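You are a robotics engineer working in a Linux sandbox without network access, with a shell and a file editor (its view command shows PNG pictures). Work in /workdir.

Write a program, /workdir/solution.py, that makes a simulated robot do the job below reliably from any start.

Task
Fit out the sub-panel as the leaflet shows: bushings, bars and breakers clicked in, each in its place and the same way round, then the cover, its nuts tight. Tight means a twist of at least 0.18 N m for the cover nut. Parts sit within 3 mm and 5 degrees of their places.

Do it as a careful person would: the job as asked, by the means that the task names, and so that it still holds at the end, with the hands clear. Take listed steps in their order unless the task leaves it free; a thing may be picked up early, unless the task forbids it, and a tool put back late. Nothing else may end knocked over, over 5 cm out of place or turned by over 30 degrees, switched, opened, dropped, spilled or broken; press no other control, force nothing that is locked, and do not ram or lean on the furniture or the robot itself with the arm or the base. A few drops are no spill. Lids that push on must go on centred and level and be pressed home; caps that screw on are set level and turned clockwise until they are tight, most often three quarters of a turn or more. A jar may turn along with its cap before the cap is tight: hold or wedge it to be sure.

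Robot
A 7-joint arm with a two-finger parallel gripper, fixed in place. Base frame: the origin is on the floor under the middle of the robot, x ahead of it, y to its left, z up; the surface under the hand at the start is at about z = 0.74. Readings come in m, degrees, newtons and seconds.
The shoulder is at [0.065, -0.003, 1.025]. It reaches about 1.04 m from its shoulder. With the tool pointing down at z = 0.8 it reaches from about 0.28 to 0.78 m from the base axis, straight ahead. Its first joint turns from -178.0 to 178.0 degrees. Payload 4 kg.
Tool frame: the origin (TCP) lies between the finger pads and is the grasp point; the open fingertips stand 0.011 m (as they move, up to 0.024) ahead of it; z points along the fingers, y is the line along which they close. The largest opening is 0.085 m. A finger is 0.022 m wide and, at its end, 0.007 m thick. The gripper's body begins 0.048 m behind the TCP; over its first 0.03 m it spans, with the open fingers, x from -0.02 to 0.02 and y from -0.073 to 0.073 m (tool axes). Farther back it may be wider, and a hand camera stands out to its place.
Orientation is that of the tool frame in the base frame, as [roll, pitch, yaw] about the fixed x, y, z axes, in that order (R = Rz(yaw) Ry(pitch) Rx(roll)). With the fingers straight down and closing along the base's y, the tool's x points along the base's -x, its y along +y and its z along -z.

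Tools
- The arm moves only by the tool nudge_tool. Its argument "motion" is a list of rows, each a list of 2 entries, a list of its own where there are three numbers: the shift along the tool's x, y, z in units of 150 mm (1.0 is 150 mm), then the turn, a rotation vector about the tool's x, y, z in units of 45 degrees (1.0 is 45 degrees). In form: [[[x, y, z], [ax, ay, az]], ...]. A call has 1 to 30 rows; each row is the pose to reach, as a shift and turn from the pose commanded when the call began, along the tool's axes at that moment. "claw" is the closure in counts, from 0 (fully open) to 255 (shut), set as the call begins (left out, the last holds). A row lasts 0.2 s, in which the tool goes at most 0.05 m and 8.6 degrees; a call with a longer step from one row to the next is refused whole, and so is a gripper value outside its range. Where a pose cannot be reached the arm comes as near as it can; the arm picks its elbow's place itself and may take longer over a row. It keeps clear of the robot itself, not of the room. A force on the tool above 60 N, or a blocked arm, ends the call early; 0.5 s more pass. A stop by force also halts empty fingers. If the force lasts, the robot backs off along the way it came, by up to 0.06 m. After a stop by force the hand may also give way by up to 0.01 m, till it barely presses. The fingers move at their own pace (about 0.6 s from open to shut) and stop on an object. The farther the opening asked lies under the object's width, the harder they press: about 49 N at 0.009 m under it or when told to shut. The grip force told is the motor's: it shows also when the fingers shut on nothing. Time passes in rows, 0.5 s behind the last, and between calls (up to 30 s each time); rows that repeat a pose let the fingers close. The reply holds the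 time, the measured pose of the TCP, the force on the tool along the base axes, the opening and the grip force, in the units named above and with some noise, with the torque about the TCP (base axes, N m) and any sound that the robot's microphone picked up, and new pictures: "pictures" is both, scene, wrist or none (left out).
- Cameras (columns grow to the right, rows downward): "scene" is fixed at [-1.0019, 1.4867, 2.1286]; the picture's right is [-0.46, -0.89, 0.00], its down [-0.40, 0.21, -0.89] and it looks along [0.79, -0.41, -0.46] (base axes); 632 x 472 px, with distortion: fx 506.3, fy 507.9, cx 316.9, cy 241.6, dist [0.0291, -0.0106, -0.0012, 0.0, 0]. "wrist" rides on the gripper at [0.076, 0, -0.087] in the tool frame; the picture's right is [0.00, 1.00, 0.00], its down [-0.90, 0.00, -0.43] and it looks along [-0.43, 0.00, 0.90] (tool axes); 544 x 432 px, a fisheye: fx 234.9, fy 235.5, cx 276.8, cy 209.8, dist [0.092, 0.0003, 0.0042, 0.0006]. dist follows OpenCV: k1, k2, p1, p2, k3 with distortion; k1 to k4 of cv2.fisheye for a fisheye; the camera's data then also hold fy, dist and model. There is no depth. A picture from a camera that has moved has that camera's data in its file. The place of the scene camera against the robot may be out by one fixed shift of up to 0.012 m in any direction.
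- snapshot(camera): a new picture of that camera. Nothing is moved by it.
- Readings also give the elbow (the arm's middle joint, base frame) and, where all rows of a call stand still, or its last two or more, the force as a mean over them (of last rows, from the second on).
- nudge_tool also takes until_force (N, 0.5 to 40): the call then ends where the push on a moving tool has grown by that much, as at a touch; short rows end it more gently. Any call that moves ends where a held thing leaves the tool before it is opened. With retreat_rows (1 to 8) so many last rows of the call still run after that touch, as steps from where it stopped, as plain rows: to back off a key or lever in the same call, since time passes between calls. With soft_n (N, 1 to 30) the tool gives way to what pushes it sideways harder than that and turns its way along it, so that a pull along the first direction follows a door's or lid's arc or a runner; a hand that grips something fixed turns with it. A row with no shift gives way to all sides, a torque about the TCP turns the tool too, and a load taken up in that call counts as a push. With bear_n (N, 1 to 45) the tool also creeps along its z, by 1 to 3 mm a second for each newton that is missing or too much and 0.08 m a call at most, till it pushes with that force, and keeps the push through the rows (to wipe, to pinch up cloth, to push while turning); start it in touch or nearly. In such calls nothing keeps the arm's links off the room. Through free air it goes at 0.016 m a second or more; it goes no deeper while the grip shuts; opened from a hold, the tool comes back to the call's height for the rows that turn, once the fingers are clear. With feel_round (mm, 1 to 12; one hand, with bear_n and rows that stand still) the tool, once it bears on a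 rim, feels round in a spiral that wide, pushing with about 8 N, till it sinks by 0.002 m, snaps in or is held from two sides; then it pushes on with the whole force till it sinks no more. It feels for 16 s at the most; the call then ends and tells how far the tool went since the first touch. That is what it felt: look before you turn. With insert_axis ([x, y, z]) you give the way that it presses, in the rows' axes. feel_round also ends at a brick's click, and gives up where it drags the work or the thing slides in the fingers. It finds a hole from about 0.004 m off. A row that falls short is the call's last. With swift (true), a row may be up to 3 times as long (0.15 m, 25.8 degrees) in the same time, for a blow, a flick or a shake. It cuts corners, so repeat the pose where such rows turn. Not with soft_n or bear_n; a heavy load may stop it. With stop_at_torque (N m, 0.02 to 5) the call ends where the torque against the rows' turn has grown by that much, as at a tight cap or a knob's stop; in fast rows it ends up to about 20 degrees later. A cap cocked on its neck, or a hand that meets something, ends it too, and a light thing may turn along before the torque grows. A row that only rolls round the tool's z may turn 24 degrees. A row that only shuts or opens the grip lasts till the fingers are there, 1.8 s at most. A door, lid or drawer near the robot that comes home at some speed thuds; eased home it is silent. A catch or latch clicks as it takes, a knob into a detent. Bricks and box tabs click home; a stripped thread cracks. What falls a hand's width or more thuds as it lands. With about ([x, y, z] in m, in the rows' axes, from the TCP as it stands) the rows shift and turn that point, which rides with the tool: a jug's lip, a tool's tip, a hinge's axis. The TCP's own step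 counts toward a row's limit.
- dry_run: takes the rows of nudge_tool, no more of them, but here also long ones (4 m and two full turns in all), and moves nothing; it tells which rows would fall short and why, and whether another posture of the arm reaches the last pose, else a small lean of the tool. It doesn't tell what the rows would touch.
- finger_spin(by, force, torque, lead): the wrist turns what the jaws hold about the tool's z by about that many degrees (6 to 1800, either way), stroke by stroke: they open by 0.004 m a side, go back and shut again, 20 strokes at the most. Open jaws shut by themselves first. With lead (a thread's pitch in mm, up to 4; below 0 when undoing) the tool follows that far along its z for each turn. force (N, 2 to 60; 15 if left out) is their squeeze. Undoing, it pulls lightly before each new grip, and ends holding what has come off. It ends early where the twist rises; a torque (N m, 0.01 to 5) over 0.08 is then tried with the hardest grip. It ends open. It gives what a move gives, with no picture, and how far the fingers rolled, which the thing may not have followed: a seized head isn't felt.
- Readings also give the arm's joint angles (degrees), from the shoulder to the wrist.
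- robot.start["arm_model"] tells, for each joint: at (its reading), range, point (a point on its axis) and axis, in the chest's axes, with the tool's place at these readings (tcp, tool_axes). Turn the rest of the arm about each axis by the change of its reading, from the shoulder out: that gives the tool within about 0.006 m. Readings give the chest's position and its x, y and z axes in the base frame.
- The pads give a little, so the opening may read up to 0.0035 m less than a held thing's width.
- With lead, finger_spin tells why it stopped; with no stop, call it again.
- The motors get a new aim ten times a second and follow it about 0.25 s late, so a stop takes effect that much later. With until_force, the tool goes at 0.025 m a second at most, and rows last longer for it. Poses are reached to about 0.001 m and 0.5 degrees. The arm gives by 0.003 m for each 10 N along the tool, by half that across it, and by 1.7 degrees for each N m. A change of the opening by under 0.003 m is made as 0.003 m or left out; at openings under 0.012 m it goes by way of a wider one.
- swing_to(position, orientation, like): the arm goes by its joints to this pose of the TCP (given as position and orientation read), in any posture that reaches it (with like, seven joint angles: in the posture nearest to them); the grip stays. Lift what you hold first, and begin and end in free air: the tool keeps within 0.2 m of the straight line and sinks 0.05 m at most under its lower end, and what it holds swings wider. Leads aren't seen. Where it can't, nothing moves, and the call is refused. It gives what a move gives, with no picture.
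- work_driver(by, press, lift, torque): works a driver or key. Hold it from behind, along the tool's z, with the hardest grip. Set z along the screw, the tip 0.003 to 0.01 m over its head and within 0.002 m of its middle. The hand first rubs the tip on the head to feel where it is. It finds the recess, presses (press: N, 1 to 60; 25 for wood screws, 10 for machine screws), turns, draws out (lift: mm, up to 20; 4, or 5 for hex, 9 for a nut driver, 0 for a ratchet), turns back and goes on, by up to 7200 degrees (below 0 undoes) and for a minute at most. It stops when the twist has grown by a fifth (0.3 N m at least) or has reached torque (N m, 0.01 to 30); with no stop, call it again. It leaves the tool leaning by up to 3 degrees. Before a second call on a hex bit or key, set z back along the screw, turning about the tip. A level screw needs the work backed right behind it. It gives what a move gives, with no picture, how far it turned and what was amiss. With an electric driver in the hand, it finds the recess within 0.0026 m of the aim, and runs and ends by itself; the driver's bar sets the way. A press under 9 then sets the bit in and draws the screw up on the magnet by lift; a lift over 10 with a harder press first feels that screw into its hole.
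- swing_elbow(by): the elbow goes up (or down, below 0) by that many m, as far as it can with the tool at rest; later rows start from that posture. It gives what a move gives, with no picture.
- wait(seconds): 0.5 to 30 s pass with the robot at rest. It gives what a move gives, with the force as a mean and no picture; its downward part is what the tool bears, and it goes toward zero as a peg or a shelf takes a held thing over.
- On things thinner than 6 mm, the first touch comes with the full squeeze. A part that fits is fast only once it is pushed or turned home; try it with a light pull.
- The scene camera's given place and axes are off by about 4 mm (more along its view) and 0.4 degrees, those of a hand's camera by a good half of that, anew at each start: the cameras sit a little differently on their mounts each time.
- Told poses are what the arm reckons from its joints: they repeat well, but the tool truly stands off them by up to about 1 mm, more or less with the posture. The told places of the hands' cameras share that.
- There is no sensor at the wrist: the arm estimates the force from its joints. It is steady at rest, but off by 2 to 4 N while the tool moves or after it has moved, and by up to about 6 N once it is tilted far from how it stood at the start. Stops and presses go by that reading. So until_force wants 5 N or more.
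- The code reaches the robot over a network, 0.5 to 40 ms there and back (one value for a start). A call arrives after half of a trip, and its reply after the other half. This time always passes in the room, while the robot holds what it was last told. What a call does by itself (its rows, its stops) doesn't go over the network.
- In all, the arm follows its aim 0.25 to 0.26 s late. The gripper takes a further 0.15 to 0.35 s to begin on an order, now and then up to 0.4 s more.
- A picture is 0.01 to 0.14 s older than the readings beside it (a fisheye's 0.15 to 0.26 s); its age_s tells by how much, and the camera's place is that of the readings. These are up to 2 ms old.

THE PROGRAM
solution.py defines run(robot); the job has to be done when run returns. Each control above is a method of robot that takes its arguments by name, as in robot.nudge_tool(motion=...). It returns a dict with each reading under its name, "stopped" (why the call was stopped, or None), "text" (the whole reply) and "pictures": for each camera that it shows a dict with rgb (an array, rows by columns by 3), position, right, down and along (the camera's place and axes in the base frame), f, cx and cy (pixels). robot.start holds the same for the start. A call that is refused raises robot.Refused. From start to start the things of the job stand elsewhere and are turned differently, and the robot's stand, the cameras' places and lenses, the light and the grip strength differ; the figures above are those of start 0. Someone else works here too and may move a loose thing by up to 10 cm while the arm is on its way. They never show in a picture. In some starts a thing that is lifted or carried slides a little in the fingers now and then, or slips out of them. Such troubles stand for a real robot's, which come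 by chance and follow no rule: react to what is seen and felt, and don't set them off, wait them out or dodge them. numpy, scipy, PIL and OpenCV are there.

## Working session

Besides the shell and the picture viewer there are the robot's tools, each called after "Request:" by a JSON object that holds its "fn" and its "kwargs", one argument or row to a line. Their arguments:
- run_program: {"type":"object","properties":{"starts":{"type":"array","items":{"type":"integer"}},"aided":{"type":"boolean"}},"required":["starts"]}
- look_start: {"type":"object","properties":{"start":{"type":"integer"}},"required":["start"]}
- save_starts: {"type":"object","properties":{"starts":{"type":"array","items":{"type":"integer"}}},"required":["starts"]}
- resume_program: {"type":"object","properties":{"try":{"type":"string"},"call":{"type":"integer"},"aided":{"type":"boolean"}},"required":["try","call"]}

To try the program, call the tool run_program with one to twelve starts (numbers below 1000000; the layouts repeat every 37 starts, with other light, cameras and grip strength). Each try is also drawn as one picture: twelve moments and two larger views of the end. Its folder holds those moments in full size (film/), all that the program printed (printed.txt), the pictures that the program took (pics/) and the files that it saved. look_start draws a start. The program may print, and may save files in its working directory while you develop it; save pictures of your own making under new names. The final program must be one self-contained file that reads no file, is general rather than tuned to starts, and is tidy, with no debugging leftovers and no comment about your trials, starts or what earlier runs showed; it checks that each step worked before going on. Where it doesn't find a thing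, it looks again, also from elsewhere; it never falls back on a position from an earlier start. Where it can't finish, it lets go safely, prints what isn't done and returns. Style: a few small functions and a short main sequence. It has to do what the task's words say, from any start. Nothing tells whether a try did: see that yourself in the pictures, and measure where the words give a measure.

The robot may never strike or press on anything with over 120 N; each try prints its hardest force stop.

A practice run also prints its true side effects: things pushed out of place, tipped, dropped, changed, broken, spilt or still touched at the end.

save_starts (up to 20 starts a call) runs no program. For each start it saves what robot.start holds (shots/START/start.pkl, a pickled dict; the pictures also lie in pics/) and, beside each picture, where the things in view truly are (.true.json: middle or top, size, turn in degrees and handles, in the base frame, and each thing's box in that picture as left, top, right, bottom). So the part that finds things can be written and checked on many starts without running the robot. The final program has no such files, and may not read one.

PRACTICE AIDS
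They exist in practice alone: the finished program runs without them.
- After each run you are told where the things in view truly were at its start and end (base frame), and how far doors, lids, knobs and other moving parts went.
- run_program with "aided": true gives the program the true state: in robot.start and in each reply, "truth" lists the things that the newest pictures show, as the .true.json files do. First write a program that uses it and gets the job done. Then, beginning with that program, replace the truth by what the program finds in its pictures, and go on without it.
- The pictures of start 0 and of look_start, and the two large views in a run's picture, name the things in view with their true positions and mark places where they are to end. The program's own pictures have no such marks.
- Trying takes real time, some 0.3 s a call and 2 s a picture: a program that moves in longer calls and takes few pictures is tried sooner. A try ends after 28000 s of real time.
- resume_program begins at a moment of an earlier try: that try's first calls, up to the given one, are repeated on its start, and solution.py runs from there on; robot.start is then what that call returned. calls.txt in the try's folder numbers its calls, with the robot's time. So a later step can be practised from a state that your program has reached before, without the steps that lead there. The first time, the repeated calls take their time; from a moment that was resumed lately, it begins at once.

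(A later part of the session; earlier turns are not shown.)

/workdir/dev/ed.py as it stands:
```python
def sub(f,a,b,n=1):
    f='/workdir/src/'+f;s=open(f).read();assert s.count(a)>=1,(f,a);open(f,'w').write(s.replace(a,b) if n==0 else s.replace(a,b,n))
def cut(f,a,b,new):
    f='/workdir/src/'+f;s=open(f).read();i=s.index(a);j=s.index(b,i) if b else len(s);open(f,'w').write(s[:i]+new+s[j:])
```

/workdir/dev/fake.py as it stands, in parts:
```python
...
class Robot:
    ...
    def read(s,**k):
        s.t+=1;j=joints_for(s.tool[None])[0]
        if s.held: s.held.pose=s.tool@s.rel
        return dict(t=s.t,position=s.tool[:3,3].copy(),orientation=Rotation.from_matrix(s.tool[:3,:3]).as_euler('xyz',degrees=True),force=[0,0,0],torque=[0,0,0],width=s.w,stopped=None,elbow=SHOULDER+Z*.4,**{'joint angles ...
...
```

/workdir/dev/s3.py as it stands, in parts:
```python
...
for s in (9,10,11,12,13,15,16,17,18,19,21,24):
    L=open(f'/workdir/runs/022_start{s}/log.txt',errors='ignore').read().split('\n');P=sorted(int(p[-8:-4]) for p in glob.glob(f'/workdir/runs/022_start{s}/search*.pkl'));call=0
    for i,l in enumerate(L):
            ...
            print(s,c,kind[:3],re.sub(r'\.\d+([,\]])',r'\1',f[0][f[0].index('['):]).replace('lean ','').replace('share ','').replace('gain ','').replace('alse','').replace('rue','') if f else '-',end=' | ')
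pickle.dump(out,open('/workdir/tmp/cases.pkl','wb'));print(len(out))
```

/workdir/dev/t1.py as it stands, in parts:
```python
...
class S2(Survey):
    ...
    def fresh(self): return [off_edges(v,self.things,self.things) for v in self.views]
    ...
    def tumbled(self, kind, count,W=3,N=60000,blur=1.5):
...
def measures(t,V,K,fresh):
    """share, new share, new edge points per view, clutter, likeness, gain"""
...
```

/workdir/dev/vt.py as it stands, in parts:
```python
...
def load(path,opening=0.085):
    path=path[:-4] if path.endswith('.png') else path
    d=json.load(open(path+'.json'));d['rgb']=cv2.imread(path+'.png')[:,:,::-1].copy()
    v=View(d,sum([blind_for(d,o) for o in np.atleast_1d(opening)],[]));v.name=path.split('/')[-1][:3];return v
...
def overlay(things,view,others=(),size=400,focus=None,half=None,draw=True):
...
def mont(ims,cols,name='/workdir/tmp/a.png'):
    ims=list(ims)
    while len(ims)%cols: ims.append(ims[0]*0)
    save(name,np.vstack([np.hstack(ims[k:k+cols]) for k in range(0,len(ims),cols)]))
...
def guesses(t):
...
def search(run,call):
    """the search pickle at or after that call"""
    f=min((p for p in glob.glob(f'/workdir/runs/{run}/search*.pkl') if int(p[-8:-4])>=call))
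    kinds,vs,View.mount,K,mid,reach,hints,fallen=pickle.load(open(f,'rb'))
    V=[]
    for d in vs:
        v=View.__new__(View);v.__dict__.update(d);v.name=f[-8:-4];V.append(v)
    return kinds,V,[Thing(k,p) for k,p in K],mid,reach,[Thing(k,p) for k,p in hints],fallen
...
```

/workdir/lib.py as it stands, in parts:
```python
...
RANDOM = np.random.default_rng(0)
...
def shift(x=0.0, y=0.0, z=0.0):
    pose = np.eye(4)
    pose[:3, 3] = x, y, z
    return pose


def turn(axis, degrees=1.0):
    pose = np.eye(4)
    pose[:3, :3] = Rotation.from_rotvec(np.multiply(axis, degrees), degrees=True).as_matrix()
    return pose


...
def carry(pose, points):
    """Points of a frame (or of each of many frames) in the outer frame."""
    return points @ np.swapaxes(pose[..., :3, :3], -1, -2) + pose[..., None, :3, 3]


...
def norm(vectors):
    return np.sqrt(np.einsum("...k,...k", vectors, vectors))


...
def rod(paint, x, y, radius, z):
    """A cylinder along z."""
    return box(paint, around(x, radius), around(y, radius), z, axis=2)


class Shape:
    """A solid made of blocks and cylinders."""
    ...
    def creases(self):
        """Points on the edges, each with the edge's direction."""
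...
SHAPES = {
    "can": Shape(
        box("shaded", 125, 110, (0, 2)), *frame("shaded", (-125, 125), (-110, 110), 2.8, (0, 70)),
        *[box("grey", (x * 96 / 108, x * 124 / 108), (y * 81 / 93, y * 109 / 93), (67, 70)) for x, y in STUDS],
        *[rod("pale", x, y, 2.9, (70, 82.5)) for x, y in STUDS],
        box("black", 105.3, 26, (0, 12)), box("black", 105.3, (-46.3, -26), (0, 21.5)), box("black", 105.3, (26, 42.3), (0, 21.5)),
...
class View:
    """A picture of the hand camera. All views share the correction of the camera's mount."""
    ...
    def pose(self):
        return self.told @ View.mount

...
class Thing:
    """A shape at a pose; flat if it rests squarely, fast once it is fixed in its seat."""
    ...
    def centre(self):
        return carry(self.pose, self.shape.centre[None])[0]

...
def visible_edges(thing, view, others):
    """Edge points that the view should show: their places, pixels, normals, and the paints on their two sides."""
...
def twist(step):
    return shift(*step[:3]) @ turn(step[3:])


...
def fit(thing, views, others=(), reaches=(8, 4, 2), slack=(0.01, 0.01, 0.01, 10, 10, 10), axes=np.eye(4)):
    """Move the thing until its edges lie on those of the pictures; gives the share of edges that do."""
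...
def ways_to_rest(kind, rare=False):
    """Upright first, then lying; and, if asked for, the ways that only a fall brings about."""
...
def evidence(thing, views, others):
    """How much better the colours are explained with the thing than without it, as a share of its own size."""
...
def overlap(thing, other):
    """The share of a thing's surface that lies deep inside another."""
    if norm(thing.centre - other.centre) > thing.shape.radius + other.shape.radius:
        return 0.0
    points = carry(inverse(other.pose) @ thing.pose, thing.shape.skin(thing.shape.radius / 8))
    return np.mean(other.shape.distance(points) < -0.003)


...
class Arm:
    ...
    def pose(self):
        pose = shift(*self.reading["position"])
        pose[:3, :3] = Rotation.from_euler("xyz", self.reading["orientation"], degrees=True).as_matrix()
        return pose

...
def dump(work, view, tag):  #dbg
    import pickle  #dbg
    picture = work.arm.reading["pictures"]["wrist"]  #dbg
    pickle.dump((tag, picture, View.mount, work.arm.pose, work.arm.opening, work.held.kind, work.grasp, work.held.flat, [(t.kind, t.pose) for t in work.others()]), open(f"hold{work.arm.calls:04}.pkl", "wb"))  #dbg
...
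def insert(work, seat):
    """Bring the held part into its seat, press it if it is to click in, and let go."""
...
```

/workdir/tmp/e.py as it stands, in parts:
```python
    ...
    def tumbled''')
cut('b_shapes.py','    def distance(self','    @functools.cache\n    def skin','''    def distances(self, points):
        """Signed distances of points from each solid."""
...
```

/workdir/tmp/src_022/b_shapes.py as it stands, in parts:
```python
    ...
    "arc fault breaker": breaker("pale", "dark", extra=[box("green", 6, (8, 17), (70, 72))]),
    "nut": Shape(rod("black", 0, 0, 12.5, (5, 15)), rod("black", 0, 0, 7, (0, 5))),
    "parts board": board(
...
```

View /workdir/tmp/a.png

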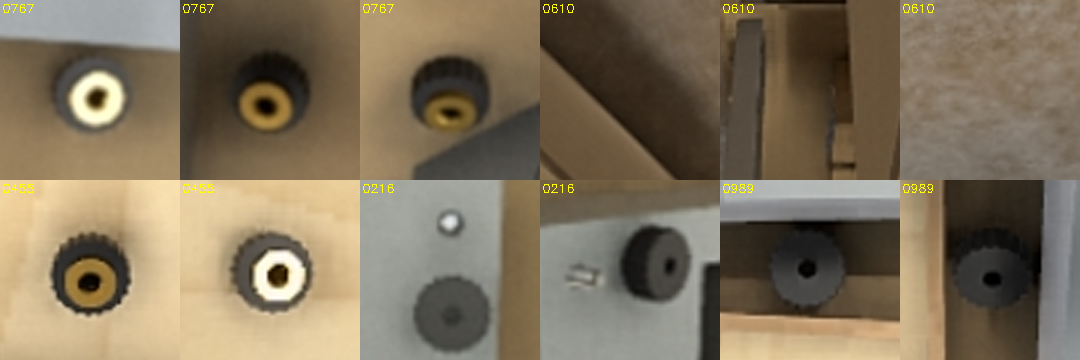

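```bash
cd /workdir && cat > tmp/x.py <<'EOF'
import sys; sys.path.insert(0,'/workdir/dev')
from vt import *
C=[search('022_start'+s,c) for s,c in (('10',767),('12',445))]
U=[search('022_start'+s,c) for s,c in (('9',216),('12',985),('12',231))]
for r,h,hole in ((7,5,0),(7.5,5,3),(8,5,3),(8.5,5,3),(9,5,3),(8,3,3),(8,4,3),(8,6,3),(8,5,2.5)):
    sh=Shape(rod("black",0,0,12.5,(h,15)),rod("brass" if hole else "black",0,0,r,(0,h)),*[rod("black",0,0,hole,(-0.1,15.1))]*(hole>0))
    out=[]
    for k,(kinds,V,K,mid,reach,hints,kind) in enumerate(C+U):
        View.mount=search(*[('022_start10',767),('022_start12',445),('022_start9',216),('022_start12',985),('022_start12',231)][k])and View.mount
        t=Thing('nut',shift(*mid)@turn(Y,180*(k<2))@shift(z=-.0075),sh);s=fit(t,V,K,(8,4,2,2));out+=[(round(float(s),2),round(float(np.divide(*evidence(t,V,K))),2),round(t.centre[2]*1000,1).item())]
    print(r,h,hole,out)
EOF
OMP_NUM_THREADS=1 python3 tmp/x.py
```

```text
7 5 0 [(0.32, 0.17, 748.5), (0.46, 0.15, 754.5), (0.24, -0.23, 825.9), (0.3, 0.49, 746.8), (0.76, 0.37, 824.5)]
7.5 5 3 [(0.43, 0.32, 748.2), (0.55, 0.26, 754.4), (0.24, -0.23, 825.8), (0.3, 0.49, 746.8), (0.76, 0.37, 824.4)]
8 5 3 [(0.43, 0.32, 747.8), (0.57, 0.27, 754.3), (0.24, -0.21, 825.3), (0.3, 0.49, 746.8), (0.76, 0.37, 824.5)]
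8.5 5 3 [(0.42, 0.33, 748.5), (0.55, 0.27, 754.4), (0.22, -0.21, 825.4), (0.3, 0.49, 746.8), (0.76, 0.36, 824.5)]
9 5 3 [(0.38, 0.32, 748.6), (0.48, 0.26, 754.3), (0.22, -0.22, 825.5), (0.3, 0.49, 746.8), (0.75, 0.36, 824.6)]
8 3 3 [(0.43, 0.3, 746.8), (0.54, 0.24, 753.0), (0.22, -0.22, 826.3), (0.29, 0.48, 746.9), (0.76, 0.34, 825.2)]
8 4 3 [(0.45, 0.31, 747.2), (0.58, 0.26, 753.6), (0.23, -0.22, 825.9), (0.3, 0.49, 747.0), (0.77, 0.35, 824.9)]
8 6 3 [(0.4, 0.33, 748.6), (0.54, 0.28, 755.1), (0.22, -0.26, 826.5), (0.3, 0.5, 746.8), (0.73, 0.37, 824.2)]
8 5 2.5 [(0.43, 0.33, 747.8), (0.58, 0.28, 754.4), (0.24, -0.21, 825.3), (0.3, 0.49, 746.8), (0.76, 0.37, 824.5)]
```

```bash
cd /workdir && python3 - <<'EOF'
import sys; sys.path.insert(0,'/workdir/dev')
from ed import *
sub('b_shapes.py','''rod("black", 0, 0, 7, (0, 5))),''','''rod("brass", 0, 0, 8, (0.1, 5)), rod("black", 0, 0, 2.8, (0, 1))),''')
EOF
./build.sh; cat > dev/t2.py <<'EOF'
from t1 import *
C=[c for c in pickle.load(open('/workdir/tmp/cases.pkl','rb')) if c[2]!='cover' and c[1]]
out={}
def best(V,K,mid,kind):
    S=S2(V,K,mid,.2,.004);G=S.tumbled(kind,12)+[g for rest in ways_to_rest(kind) for g in S.guesses(kind,rest,2)[:2]];fr=S.fresh();W={}
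    def worth(g):
        fit(g,V,K,(8,5,3,2));g.m=measures(g,V,K,fr);g.o=max(overlap(g,o) for o in K);W[g]=g.m[1]*g.m[2]*(1+g.m[5])*(g.o<.1)
    for g in G: worth(g)
    for size,count in ((6,2),(3,1)):
        for b in sorted(W,key=W.get)[-count:]:
            for ch in [turn(a,180) for a in (X,Y,Z)]*(count>1)+[twist(RANDOM.normal(0,size,6)*np.repeat((.0003,1),3)) for _ in range(3)]:
                worth(Thing(kind,b.pose@shift(*b.shape.centre)@ch@shift(*-b.shape.centre)))
    return max(W,key=W.get)
for s,c,_ in C[int(sys.argv[1])::2]:
    kinds,V,K,mid,reach,hints,kind=search(f'022_start{s}',c)
    g=best(V,K,mid,kind);h=best(V,K+[g],mid,kind);out[s,c]=(kind,g.pose,g.m,h.pose,h.m)
    pickle.dump(out,open(f'/workdir/tmp/t2_{sys.argv[1]}.pkl','wb'))
EOF
(OMP_NUM_THREADS=1 python3 dev/t2.py 0 > tmp/t2_0.txt 2>&1 & OMP_NUM_THREADS=1 python3 dev/t2.py 1 > tmp/t2_1.txt 2>&1; wait) ; cat tmp/t2_?.txt
```

```text
Still running in the background as job /tmp/bash_jobs.1000/416da4fd31b4 (pid 11319).
```

```bash
cd /workdir && grep -av "^  \(hold\|can\|press\|aligned\|entered\|refresh\)" runs/022_start13/log.txt | awk '/FAILED 2/{f=1} f' | sed 's/\.[0-9]*\([],]\)/\1/g; s/stopped in row/row/' | cut -c1-125 | sed -n '2,62p'
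```

```text
STEP 3 call 652 t 1627.9
  found ground bar [487, -368, 751] lean 90.0 True share 0.45 gain 0.4
  inspected [-0.2 -0.4  0] [-0.   0.  -0]
 move ground bar call 657 t 1637.8 cost 18.51 False w 75.0 tilt 0.0 0.0 9.5 [490, -342, 765]
  hover 0.39 [0.3 0.4 0. ] [-0.   0.   0]
  grip 74.7 75.0 [ 0.2 -0.5  0] [-0.2  0.   0. ]
  put [-0.2  0.1  0. ] [-0.  -0.   0] [2, 0, 3]
  found ground bar [490, -346, 752] lean 90.0 True share 0.51 gain 0.42
  inspected [ 0.3 -0.5  0. ] [ 0.  0. -0]
 move ground bar call 675 t 1674.7 cost 11.93 False w 75.0 tilt 44.92 45.0 9.5 [475, -346, 766]
  hover 0.37 [ 0.8 -2.1  0. ] [-0.   0.  -0]
TROUBLE call 680: the hand met something on its way down
  found ground bar [490, -346, 752] lean 94.58 False share 0.59 gain 0.37
  inspected [-0.5  2.2  0] [   0.5 -179.7   -7]
  found ground bar [489, -346, 752] lean 90.0 True share 0.53 gain 0.45
  inspected [-0.7 -0.5 -0] [ -1.  179.7   7]
 move ground bar call 697 t 1720.8 cost 15.93 False w 75.0 tilt 44.87 45.0 9.5 [475, -346, 766]
  hover 0.38 [ 1.2 -1.7 -0. ] [-0.   0.  -0]
TROUBLE call 703: the hand met something on its way down
  found ground bar [490, -345, 752] lean 93.86 False share 0.57 gain 0.41
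  inspected [-0.5  2.7  0] [ -1.8 179.3   6. ]
  found ground bar [489, -346, 751] lean 90.0 True share 0.49 gain 0.49
  inspected [-0.5 -0.7 -1] [-3.9  0.5 -0]
 move ground bar call 721 t 1782.4 cost 18.68 False w 21.2 tilt 0.0 0.0 9.5 [490, -346, 774]
  hover 0.44 [ 0.  -0.6  0] [-0.   0.  -0]
  grip 20.0 21.2 [ 0.1 -0.4 -0] [-0.4  0.1  0]
  put [ 0.1 -0.3  0] [ 0.   0.  -0] [1, -0, 0]
  found ground bar [489, -346, 752] lean 90.0 True share 0.43 gain 0.47
  inspected [-0.1 -0.3 -0] [  1.1 180.   -0. ]
 move ground bar call 737 t 1822.1 cost 11.94 False w 75.0 tilt 45.0 45.0 9.5 [475, -346, 766]
  hover 0.38 [ 1.1 -1.9  0. ] [-0.   0.   0]
TROUBLE call 743: the hand met something on its way down
  found ground bar [490, -345, 752] lean 94.38 False share 0.55 gain 0.41
  inspected [-0.3  2.5  1] [  0.6 179.8   6]
  found ground bar [490, -347, 751] lean 90.0 True share 0.52 gain 0.48
  inspected [-0.6 -1.1 -1] [-4.4  0.1 -0]
 move ground bar call 764 t 1876.9 cost 17.74 False w 75.0 tilt 45.0 45.0 9.5 [475, -346, 766]
  hover 0.33 [ 0.7 -0.3  0] [-0.  -0.  -0]
  grip 74.7 75.0 [ 0.4 -0.7  1] [-0.5 -0.1  0. ]
  put [0.2 0.  0] [ 0.1 -0.2  0] [0, -2, 3]
  found ground bar [489, -344, 756] lean 0.0 True share 0.69 gain 0.68
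  inspected [-0.4  1.  -0] [-0.1  0.2 -0]
 move ground bar call 782 t 1928.5 cost 0.71 True w 12.0 tilt 0.0 0.0 9.5 [678, -26, 803]
  hover 0.68 [-0.1  0.5  0] [0. 0. 0]
  grip 11.8 12.0 [-0.4 -0.  -0] [ 0.1 -0.1  0. ]
DROP can ground bar call 794 [138, 42, 116] snap
TROUBLE call 794: forced drop 794
  lost ground bar [657, -102, 878]
  search ground bar [657, -102, 821]
  found ground bar [586, -115, 750] lean 0.0 True share 0.47 gain 0.46
  found ground bar [586, -115, 750] lean 0.0 True share 0.42 gain 0.36
  inspected [ 0.6 -0.3  0] [  0.   -0.  179]
 move ground bar call 813 t 2011.6 cost inf True w 12.0 tilt 90.0 90.0 4.5 [0, 0, 0]
  found arc fault breaker [615, -170, 784] lean 0.0 True share 0.44 gain 0.47
  inspected [ 0.1 -0.6 -0. ] [-0. -0. -0]
 park arc fault breaker 0.37
  hover 0.45 [ 0.6 -0.4 -0] [-0.1 -0.   0. ]
  grip 42.2 42.0 [-0.9 -0.2 -0. ] [ 0.2 -0.1 -0]
DROP any arc fault breaker call 829 [235, -13, 144] snap
TROUBLE call 829: forced drop 829
  lost arc fault breaker [594, -218, 923]
```

```bash
cd /workdir && cat > dev/h1.py <<'EOF'
import re,glob,sys,numpy as np
rows=[]
for f in sorted(sum([glob.glob(f'/workdir/runs/{r}_start*/log.txt') for r in sys.argv[1:]],[])):
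    L=open(f,errors='ignore').read().split('\n');last=''
    for i,l in enumerate(L):
        if re.match(r' (move|park|pinch)',l): last=l
        if l.startswith('  hover'):
            v=[float(x) for x in re.findall(r'-?\d+\.?\d*',l)];d=np.hypot(v[1],v[2]);nxt=next(x for x in L[i+1:] if not x.startswith('    !'))
            rows.append((d,v[0],f.split('/')[3],re.sub(r' t [\d.]+ cost [\d.]+ \w+','',last)[:55],nxt[:50] if 'TROUBLE' in nxt else 'ok'))
d=np.array([r[0] for r in rows]);print(len(d),np.histogram(d,[0,.5,1,1.5,2,3,99])[0])
for r in rows:
    if (r[0]>1.5 or r[4]!='ok') and 'start11' not in r[2] and 'pinch' not in r[3]: print('%.1f %.2f'%r[:2],r[2][4:],r[3],'|',r[4][13:])
EOF
python3 dev/h1.py 020 022; cat /tmp/bash_jobs.1000/416da4fd31b4/rc
```

```text
543 [144 234 103  32  23   7]
1.6 0.25 start0  move bushing call 160 w 23.4 tilt 52.0 45.0 9.5 [398.0 | 
2.0 0.23 start0  move bushing call 235 w 33.3 tilt 8.6 8.6 9.5 [681.81, | 
2.8 0.20 start0  move neutral bar call 529 w 75.0 tilt 15.0 15.0 9.5 [4 | 
2.6 0.32 start0  move outlet breaker call 733 w 75.0 tilt 45.0 45.0 9.5 | 
2.1 0.51 start0  move arc fault breaker call 807 w 75.0 tilt 45.0 45.0  | 
0.5 0.01 start14  move bushing call 92 w 23.4 tilt 0.0 0.0 9.5 [636.09,  | 96: the bushing is not where it was
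2.7 0.47 start14  park outlet breaker 0.37 | 
2.2 0.57 start14  move bushing call 177 w 23.4 tilt 52.0 45.0 9.5 [463.8 | 
1.6 0.49 start14  move bushing call 200 w 23.4 tilt 0.0 0.0 9.5 [637.35, | 
1.7 0.54 start2  move bushing call 153 w 23.4 tilt 52.0 45.0 9.5 [281.8 | 
0.4 0.02 start20  move ground bar call 277 w 12.0 tilt 0.0 0.0 9.5 [569. | 281: the ground bar is not where it w
1.9 0.42 start20  move outlet breaker call 532 w 75.0 tilt 37.07 45.0 9. | 
2.5 0.57 start23  move bushing call 152 w 23.4 tilt 52.0 45.0 9.5 [669.7 | 
2.0 0.27 start23  move ground bar call 203 w 12.0 tilt 0.0 0.0 9.5 [552. | 
1.8 0.50 start23  move neutral bar call 231 w 12.0 tilt 15.0 15.0 9.5 [6 | 
3.8 0.35 start23  move neutral bar call 249 w 75.0 tilt 0.0 0.0 9.5 [478 | 253: the neutral bar is not where it 
1.5 0.22 start23  move lighting breaker call 432 w 42.0 tilt 30.0 30.0 9 | 
3.6 0.45 start23  move lighting breaker call 452 w 75.0 tilt 45.0 45.0 9 | 457: the lighting breaker is not wher
1.5 0.46 start23  move lighting breaker call 465 w 75.0 tilt 45.0 45.0 9 | 
2.2 0.53 start5  move bushing call 136 w 23.4 tilt 52.0 45.0 9.5 [644.1 | 
1.5 0.52 start5  move neutral bar call 319 w 12.0 tilt 0.0 0.0 9.5 [463 | 
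1.5 0.44 start6  move outlet breaker call 381 w 42.0 tilt 0.0 0.0 9.5 [ | 
0.9 0.02 start7  move ground bar call 232 w 75.0 tilt 45.0 45.0 9.5 [41 | 239: the ground bar is not where it w
2.1 0.51 start7  move neutral bar call 294 w 12.0 tilt 0.0 0.0 9.5 [659 | 
1.9 0.64 start8  move bushing call 121 w 23.4 tilt 52.0 45.0 9.5 [465.8 | 
1.9 0.57 start8  move neutral bar call 243 w 12.0 tilt 0.0 0.0 9.5 [647 | 
1.8 0.26 start8  move lighting breaker call 310 w 75.0 tilt 45.0 45.0 9 | 
1.5 0.35 start8  move lighting breaker call 330 w 75.0 tilt 0.0 0.0 9.5 | 
0.0 0.00 start10  move nut call 750 w 26.0 tilt 2.24 0.0 9.5 [244.0, 386 | 754: the nut is not where it was
1.6 0.52 start12  move nut call 952 w 26.0 tilt 0.0 0.0 9.5 [706.37, 45. | 
1.8 0.55 start13  move bushing call 133 w 23.4 tilt 52.0 45.0 9.5 [387.6 | 
2.2 0.37 start13  move ground bar call 675 w 75.0 tilt 44.92 45.0 9.5 [4 | 680: the hand met something on its wa
2.1 0.38 start13  move ground bar call 697 w 75.0 tilt 44.87 45.0 9.5 [4 | 703: the hand met something on its wa
2.2 0.38 start13  move ground bar call 737 w 75.0 tilt 45.0 45.0 9.5 [47 | 743: the hand met something on its wa
0.8 0.10 start13  move ground bar call 836 w 75.0 tilt 15.0 15.0 9.5 [66 | 842: the ground bar is not where it w
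0.8 0.11 start13  move ground bar call 849 w 75.0 tilt 15.0 15.0 9.5 [66 | 853: the ground bar is not where it w
0.5 0.14 start13  move ground bar call 860 w 75.0 tilt 15.0 15.0 9.5 [66 | 864: the ground bar is not where it w
1.1 0.11 start13  move ground bar call 871 w 75.0 tilt 15.0 15.0 9.5 [66 | 876: the ground bar is not where it w
0.2 0.03 start13  move neutral bar call 883 w 21.2 tilt 0.0 0.0 9.5 [509 | 887: the neutral bar is not where it 
1.5 0.45 start13  park arc fault breaker 0.37 | 
1.5 0.18 start15  move bushing call 388 w 33.3 tilt 16.52 8.6 9.5 [387.1 | 
2.6 0.33 start15  park lighting breaker 1.26 | 
1.6 0.60 start15  move ground bar call 726 w 75.0 tilt 45.0 45.0 9.5 [41 | 
1.6 0.55 start15  move neutral bar call 936 w 12.0 tilt 0.65 0.0 9.5 [51 | 
2.0 0.61 start17  move bushing call 101 w 23.4 tilt 52.0 45.0 9.5 [369.6 | 
2.6 0.61 start17  move bushing call 219 w 23.4 tilt 52.0 45.0 9.5 [403.6 | 
1.8 0.53 start17  move bushing call 286 w 23.4 tilt 52.0 45.0 9.5 [369.6 | 
1.7 0.39 start18  move double breaker call 262 w 49.2 tilt 36.34 45.0 9. | 
0.8 0.01 start18  move lighting breaker call 564 w 75.0 tilt 45.0 45.0 9 | 568: the lighting breaker is not wher
2.6 0.03 start19  move bushing call 115 w 23.4 tilt 0.0 0.0 9.5 [636.5,  | 120: the bushing is not where it was
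1.7 0.47 start19  move arc fault breaker call 533 w 42.0 tilt 1.17 0.0 9 | 
1.7 0.50 start19  move outlet breaker call 754 w 24.2 tilt 45.0 45.0 9.5 | 
4.6 0.23 start21  move double breaker call 320 w 42.0 tilt 36.95 45.0 9. | 326: the double breaker is not where 
4.3 0.25 start21  move double breaker call 339 w 42.0 tilt 37.49 45.0 9. | 345: the double breaker is not where 
4.0 0.25 start21  move double breaker call 357 w 42.0 tilt 36.39 45.0 9. | 
2.1 0.39 start21  move arc fault breaker call 535 w 75.0 tilt 45.0 45.0  | 
2.4 0.11 start21  move outlet breaker call 646 w 24.2 tilt 51.04 45.0 9. | 651: the outlet breaker is not where 
2.2 0.52 start24  move lighting breaker call 666 w 75.0 tilt 45.0 45.0 9 | cat: /tmp/bash_jobs.1000/416da4fd31b4/rc: No such file or directory
```

```bash
cd /workdir && cat tmp/t2_?.txt | tail -5; cat > dev/t3.py <<'EOF'
from vt import *
D={**pickle.load(open('/workdir/tmp/t2_0.pkl','rb')),**pickle.load(open('/workdir/tmp/t2_1.pkl','rb'))}
f=lambda m:' '.join('%2.0f'%(100*x) for x in m)
for sort in ('breaker','bar','bushing','nut'):
    R=[(k,v) for k,v in D.items() if sort in v[0]];T=np.array([v[2] for k,v in R]);F=np.array([v[4] for k,v in R])
    print(sort,len(R),'best median',f(np.median(T,0)),'| runner-up median',f(np.median(F,0)))
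    for k,v in sorted(R,key=lambda r:r[1][2][1])[:5 if sort!='nut' else 9]: print('   weakest best',k,f(v[2]),(carry(v[1],SHAPES[v[0]].centre[None])[0]*1000).round())
    for k,v in sorted(R,key=lambda r:-r[1][4][1])[:5 if sort!='nut' else 9]: print('   strongest 2nd',k,f(v[4]),(carry(v[3],SHAPES[v[0]].centre[None])[0]*1000).round())
EOF
python3 dev/t3.py
```

```text
breaker 33 best median 51 51 14  9 54 44 | runner-up median 31 28  5 25 40  6
   weakest best (19, 588) 28 27  3 44 45 35 [ 783. -119.  739.]
   weakest best (18, 399) 34 33  7 40 64 11 [836. 130. 792.]
   weakest best (24, 485) 39 39 12 29 62 13 [834.   5. 790.]
   weakest best (24, 633) 43 42 14  9 48 47 [ 537. -362.  756.]
   weakest best (24, 298) 42 44 15 14 39 39 [ 509. -187.  784.]
   strongest 2nd (18, 834) 57 57 17 35 72 -2 [887. 288. 871.]
   strongest 2nd (24, 404) 56 55  5 30 72 16 [836. 209. 777.]
   strongest 2nd (24, 485) 51 53  9 11 49 23 [618.   6. 799.]
   strongest 2nd (21, 728) 50 50  6 28 76 23 [813.  85. 774.]
   strongest 2nd (21, 311) 47 50  5  9 50 37 [ 560. -232.  756.]
bar 16 best median 49 52 21 15 47 47 | runner-up median 20 19  7 13 11  2
   weakest best (15, 609) 39 39 10 15 42 41 [697.  15. 755.]
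   weakest best (15, 1009) 43 43 17  4 35 21 [ 499. -239.  754.]
   weakest best (15, 832) 44 44 17 10 45 43 [557. -81. 752.]
   weakest best (15, 771) 46 46 16 50 30 39 [605. 244. 783.]
   weakest best (13, 809) 48 46 11  0 44 46 [ 586. -115.  750.]
   strongest 2nd (13, 919) 57 57 21  8 59 26 [845. -95. 760.]
   strongest 2nd (13, 949) 49 49 32 36 60 18 [863. -92. 805.]
   strongest 2nd (15, 926) 46 46 21 23 71 19 [821. 362. 769.]
   strongest 2nd (13, 978) 28 26 12  6 58 51 [ 538. -233.  776.]
   strongest 2nd (13, 809) 26 26 10 13  2 -40 [846. -93. 760.]
bushing 19 best median 46 48 15 33 50 146 | runner-up median 26 14  3 34 25 -9
   weakest best (13, 77) 34 34 15 35 37 110 [ 502. -207.  758.]
   weakest best (16, 108) 38 36 12 33 45 134 [555. 221. 756.]
   weakest best (15, 340) 39 39 16 26 50 146 [567.  19. 760.]
   weakest best (15, 135) 39 40  8 40 37 108 [567.  19. 760.]
   weakest best (17, 146) 45 43 16 29 61 177 [526. 180. 772.]
   strongest 2nd (17, 80) 55 49  3 20 64 21 [ 412. -220.  758.]
   strongest 2nd (17, 330) 46 42  4 23 38 29 [533. 183. 769.]
   strongest 2nd (15, 340) 41 40  4 30  0 -47 [410. -45. 738.]
   strongest 2nd (13, 109) 27 28  3  0  0 -81 [ 413. -192.  738.]
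   strongest 2nd (15, 188) 23 23  1 63 20 -16 [572.  20. 757.]
nut 17 best median 62 63 26 29 42 35 | runner-up median 32 31 14 17 32 18
   weakest best (11, 651) 28 28 18 30 42  5 [556.  62. 826.]
   weakest best (9, 171) 35 34 20 42 41 35 [279. 485. 753.]
   weakest best (12, 978) 38 36  7 44 47 46 [567. 294. 749.]
   weakest best (12, 169) 45 46 19  0 36 34 [550. 292. 747.]
   weakest best (11, 400) 47 47 31  0 28 23 [743. 230. 747.]
   weakest best (11, 695) 50 50 43  0 28 24 [743. 230. 748.]
   weakest best (10, 552) 51 52 38  0 40 35 [385. 315. 748.]
   weakest best (12, 442) 61 61 55 21 35 31 [512. 449. 754.]
   weakest best (12, 601) 62 63 38 38 41 39 [541. 332. 759.]
   strongest 2nd (12, 601) 45 46 19  0 32 31 [550. 291. 748.]
   strongest 2nd (9, 399) 44 44 20 42 45 40 [279. 485. 752.]
   strongest 2nd (9, 216) 43 44  5 53 40 37 [281. 482. 748.]
   strongest 2nd (10, 168) 42 42 14  0 25 -14 [487. 690. 768.]
   strongest 2nd (12, 231) 41 41 10  0 25 19 [551. 292. 747.]
   strongest 2nd (12, 442) 41 41 20 36 33 28 [550. 292. 748.]
   strongest 2nd (12, 406) 40 41 19 17 29 24 [550. 292. 748.]
   strongest 2nd (11, 400) 34 34 20 17 50 18 [591.  66. 818.]
   strongest 2nd (9, 561) 31 31 15 27 26 -6 [589. 634. 780.]
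```

```bash
cd /workdir && cat > dev/t4.py <<'EOF'
from vt import *
D={**pickle.load(open('/workdir/tmp/t2_0.pkl','rb')),**pickle.load(open('/workdir/tmp/t2_1.pkl','rb'))}
ims=[]
for a in sys.argv[1:]:
    s,c,w=map(int,a.split(':'));kinds,V,K,mid,reach,hints,kind=search(f'022_start{s}',c);t=Thing(kind,D[s,c][1+2*w])
    W=sorted(V,key=lambda v:-len(visible_edges(t,v,K)[0]));print(a,[len(visible_edges(t,v,K)[0]) for v in W],len(t.shape.creases()))
    for v in W[:2]: v.name=a;ims.append(overlay([t],v,K,size=180,half=max(40,1.6*235*t.shape.radius/norm(t.centre-v.eye))))
mont(ims,6)
EOF
python3 dev/t4.py 19:588:0 18:399:0 24:485:0 18:834:1 24:404:1 21:728:1 13:919:1 13:949:1 15:926:1 17:80:1 15:340:1 10:168:1
```

```text
19:588:0 [179, 146, 87, 78, 71] 732
18:399:0 [262, 251, 234, 110, 0] 768
24:485:0 [405, 242, 222, 191, 91] 732
18:834:1 [322, 288, 250, 224, 0] 732
24:404:1 [119, 117, 81, 55, 0] 768
21:728:1 [93, 92, 91, 86, 62] 732
13:919:1 [193, 167, 142, 122, 101] 384
13:949:1 [276, 259, 236, 235, 223] 384
15:926:1 [189, 189, 185, 175, 162] 384
17:80:1 [153, 129, 129, 101, 86] 262
15:340:1 [33, 32, 31, 0] 262
10:168:1 [97, 78, 67, 0, 0] 136
```

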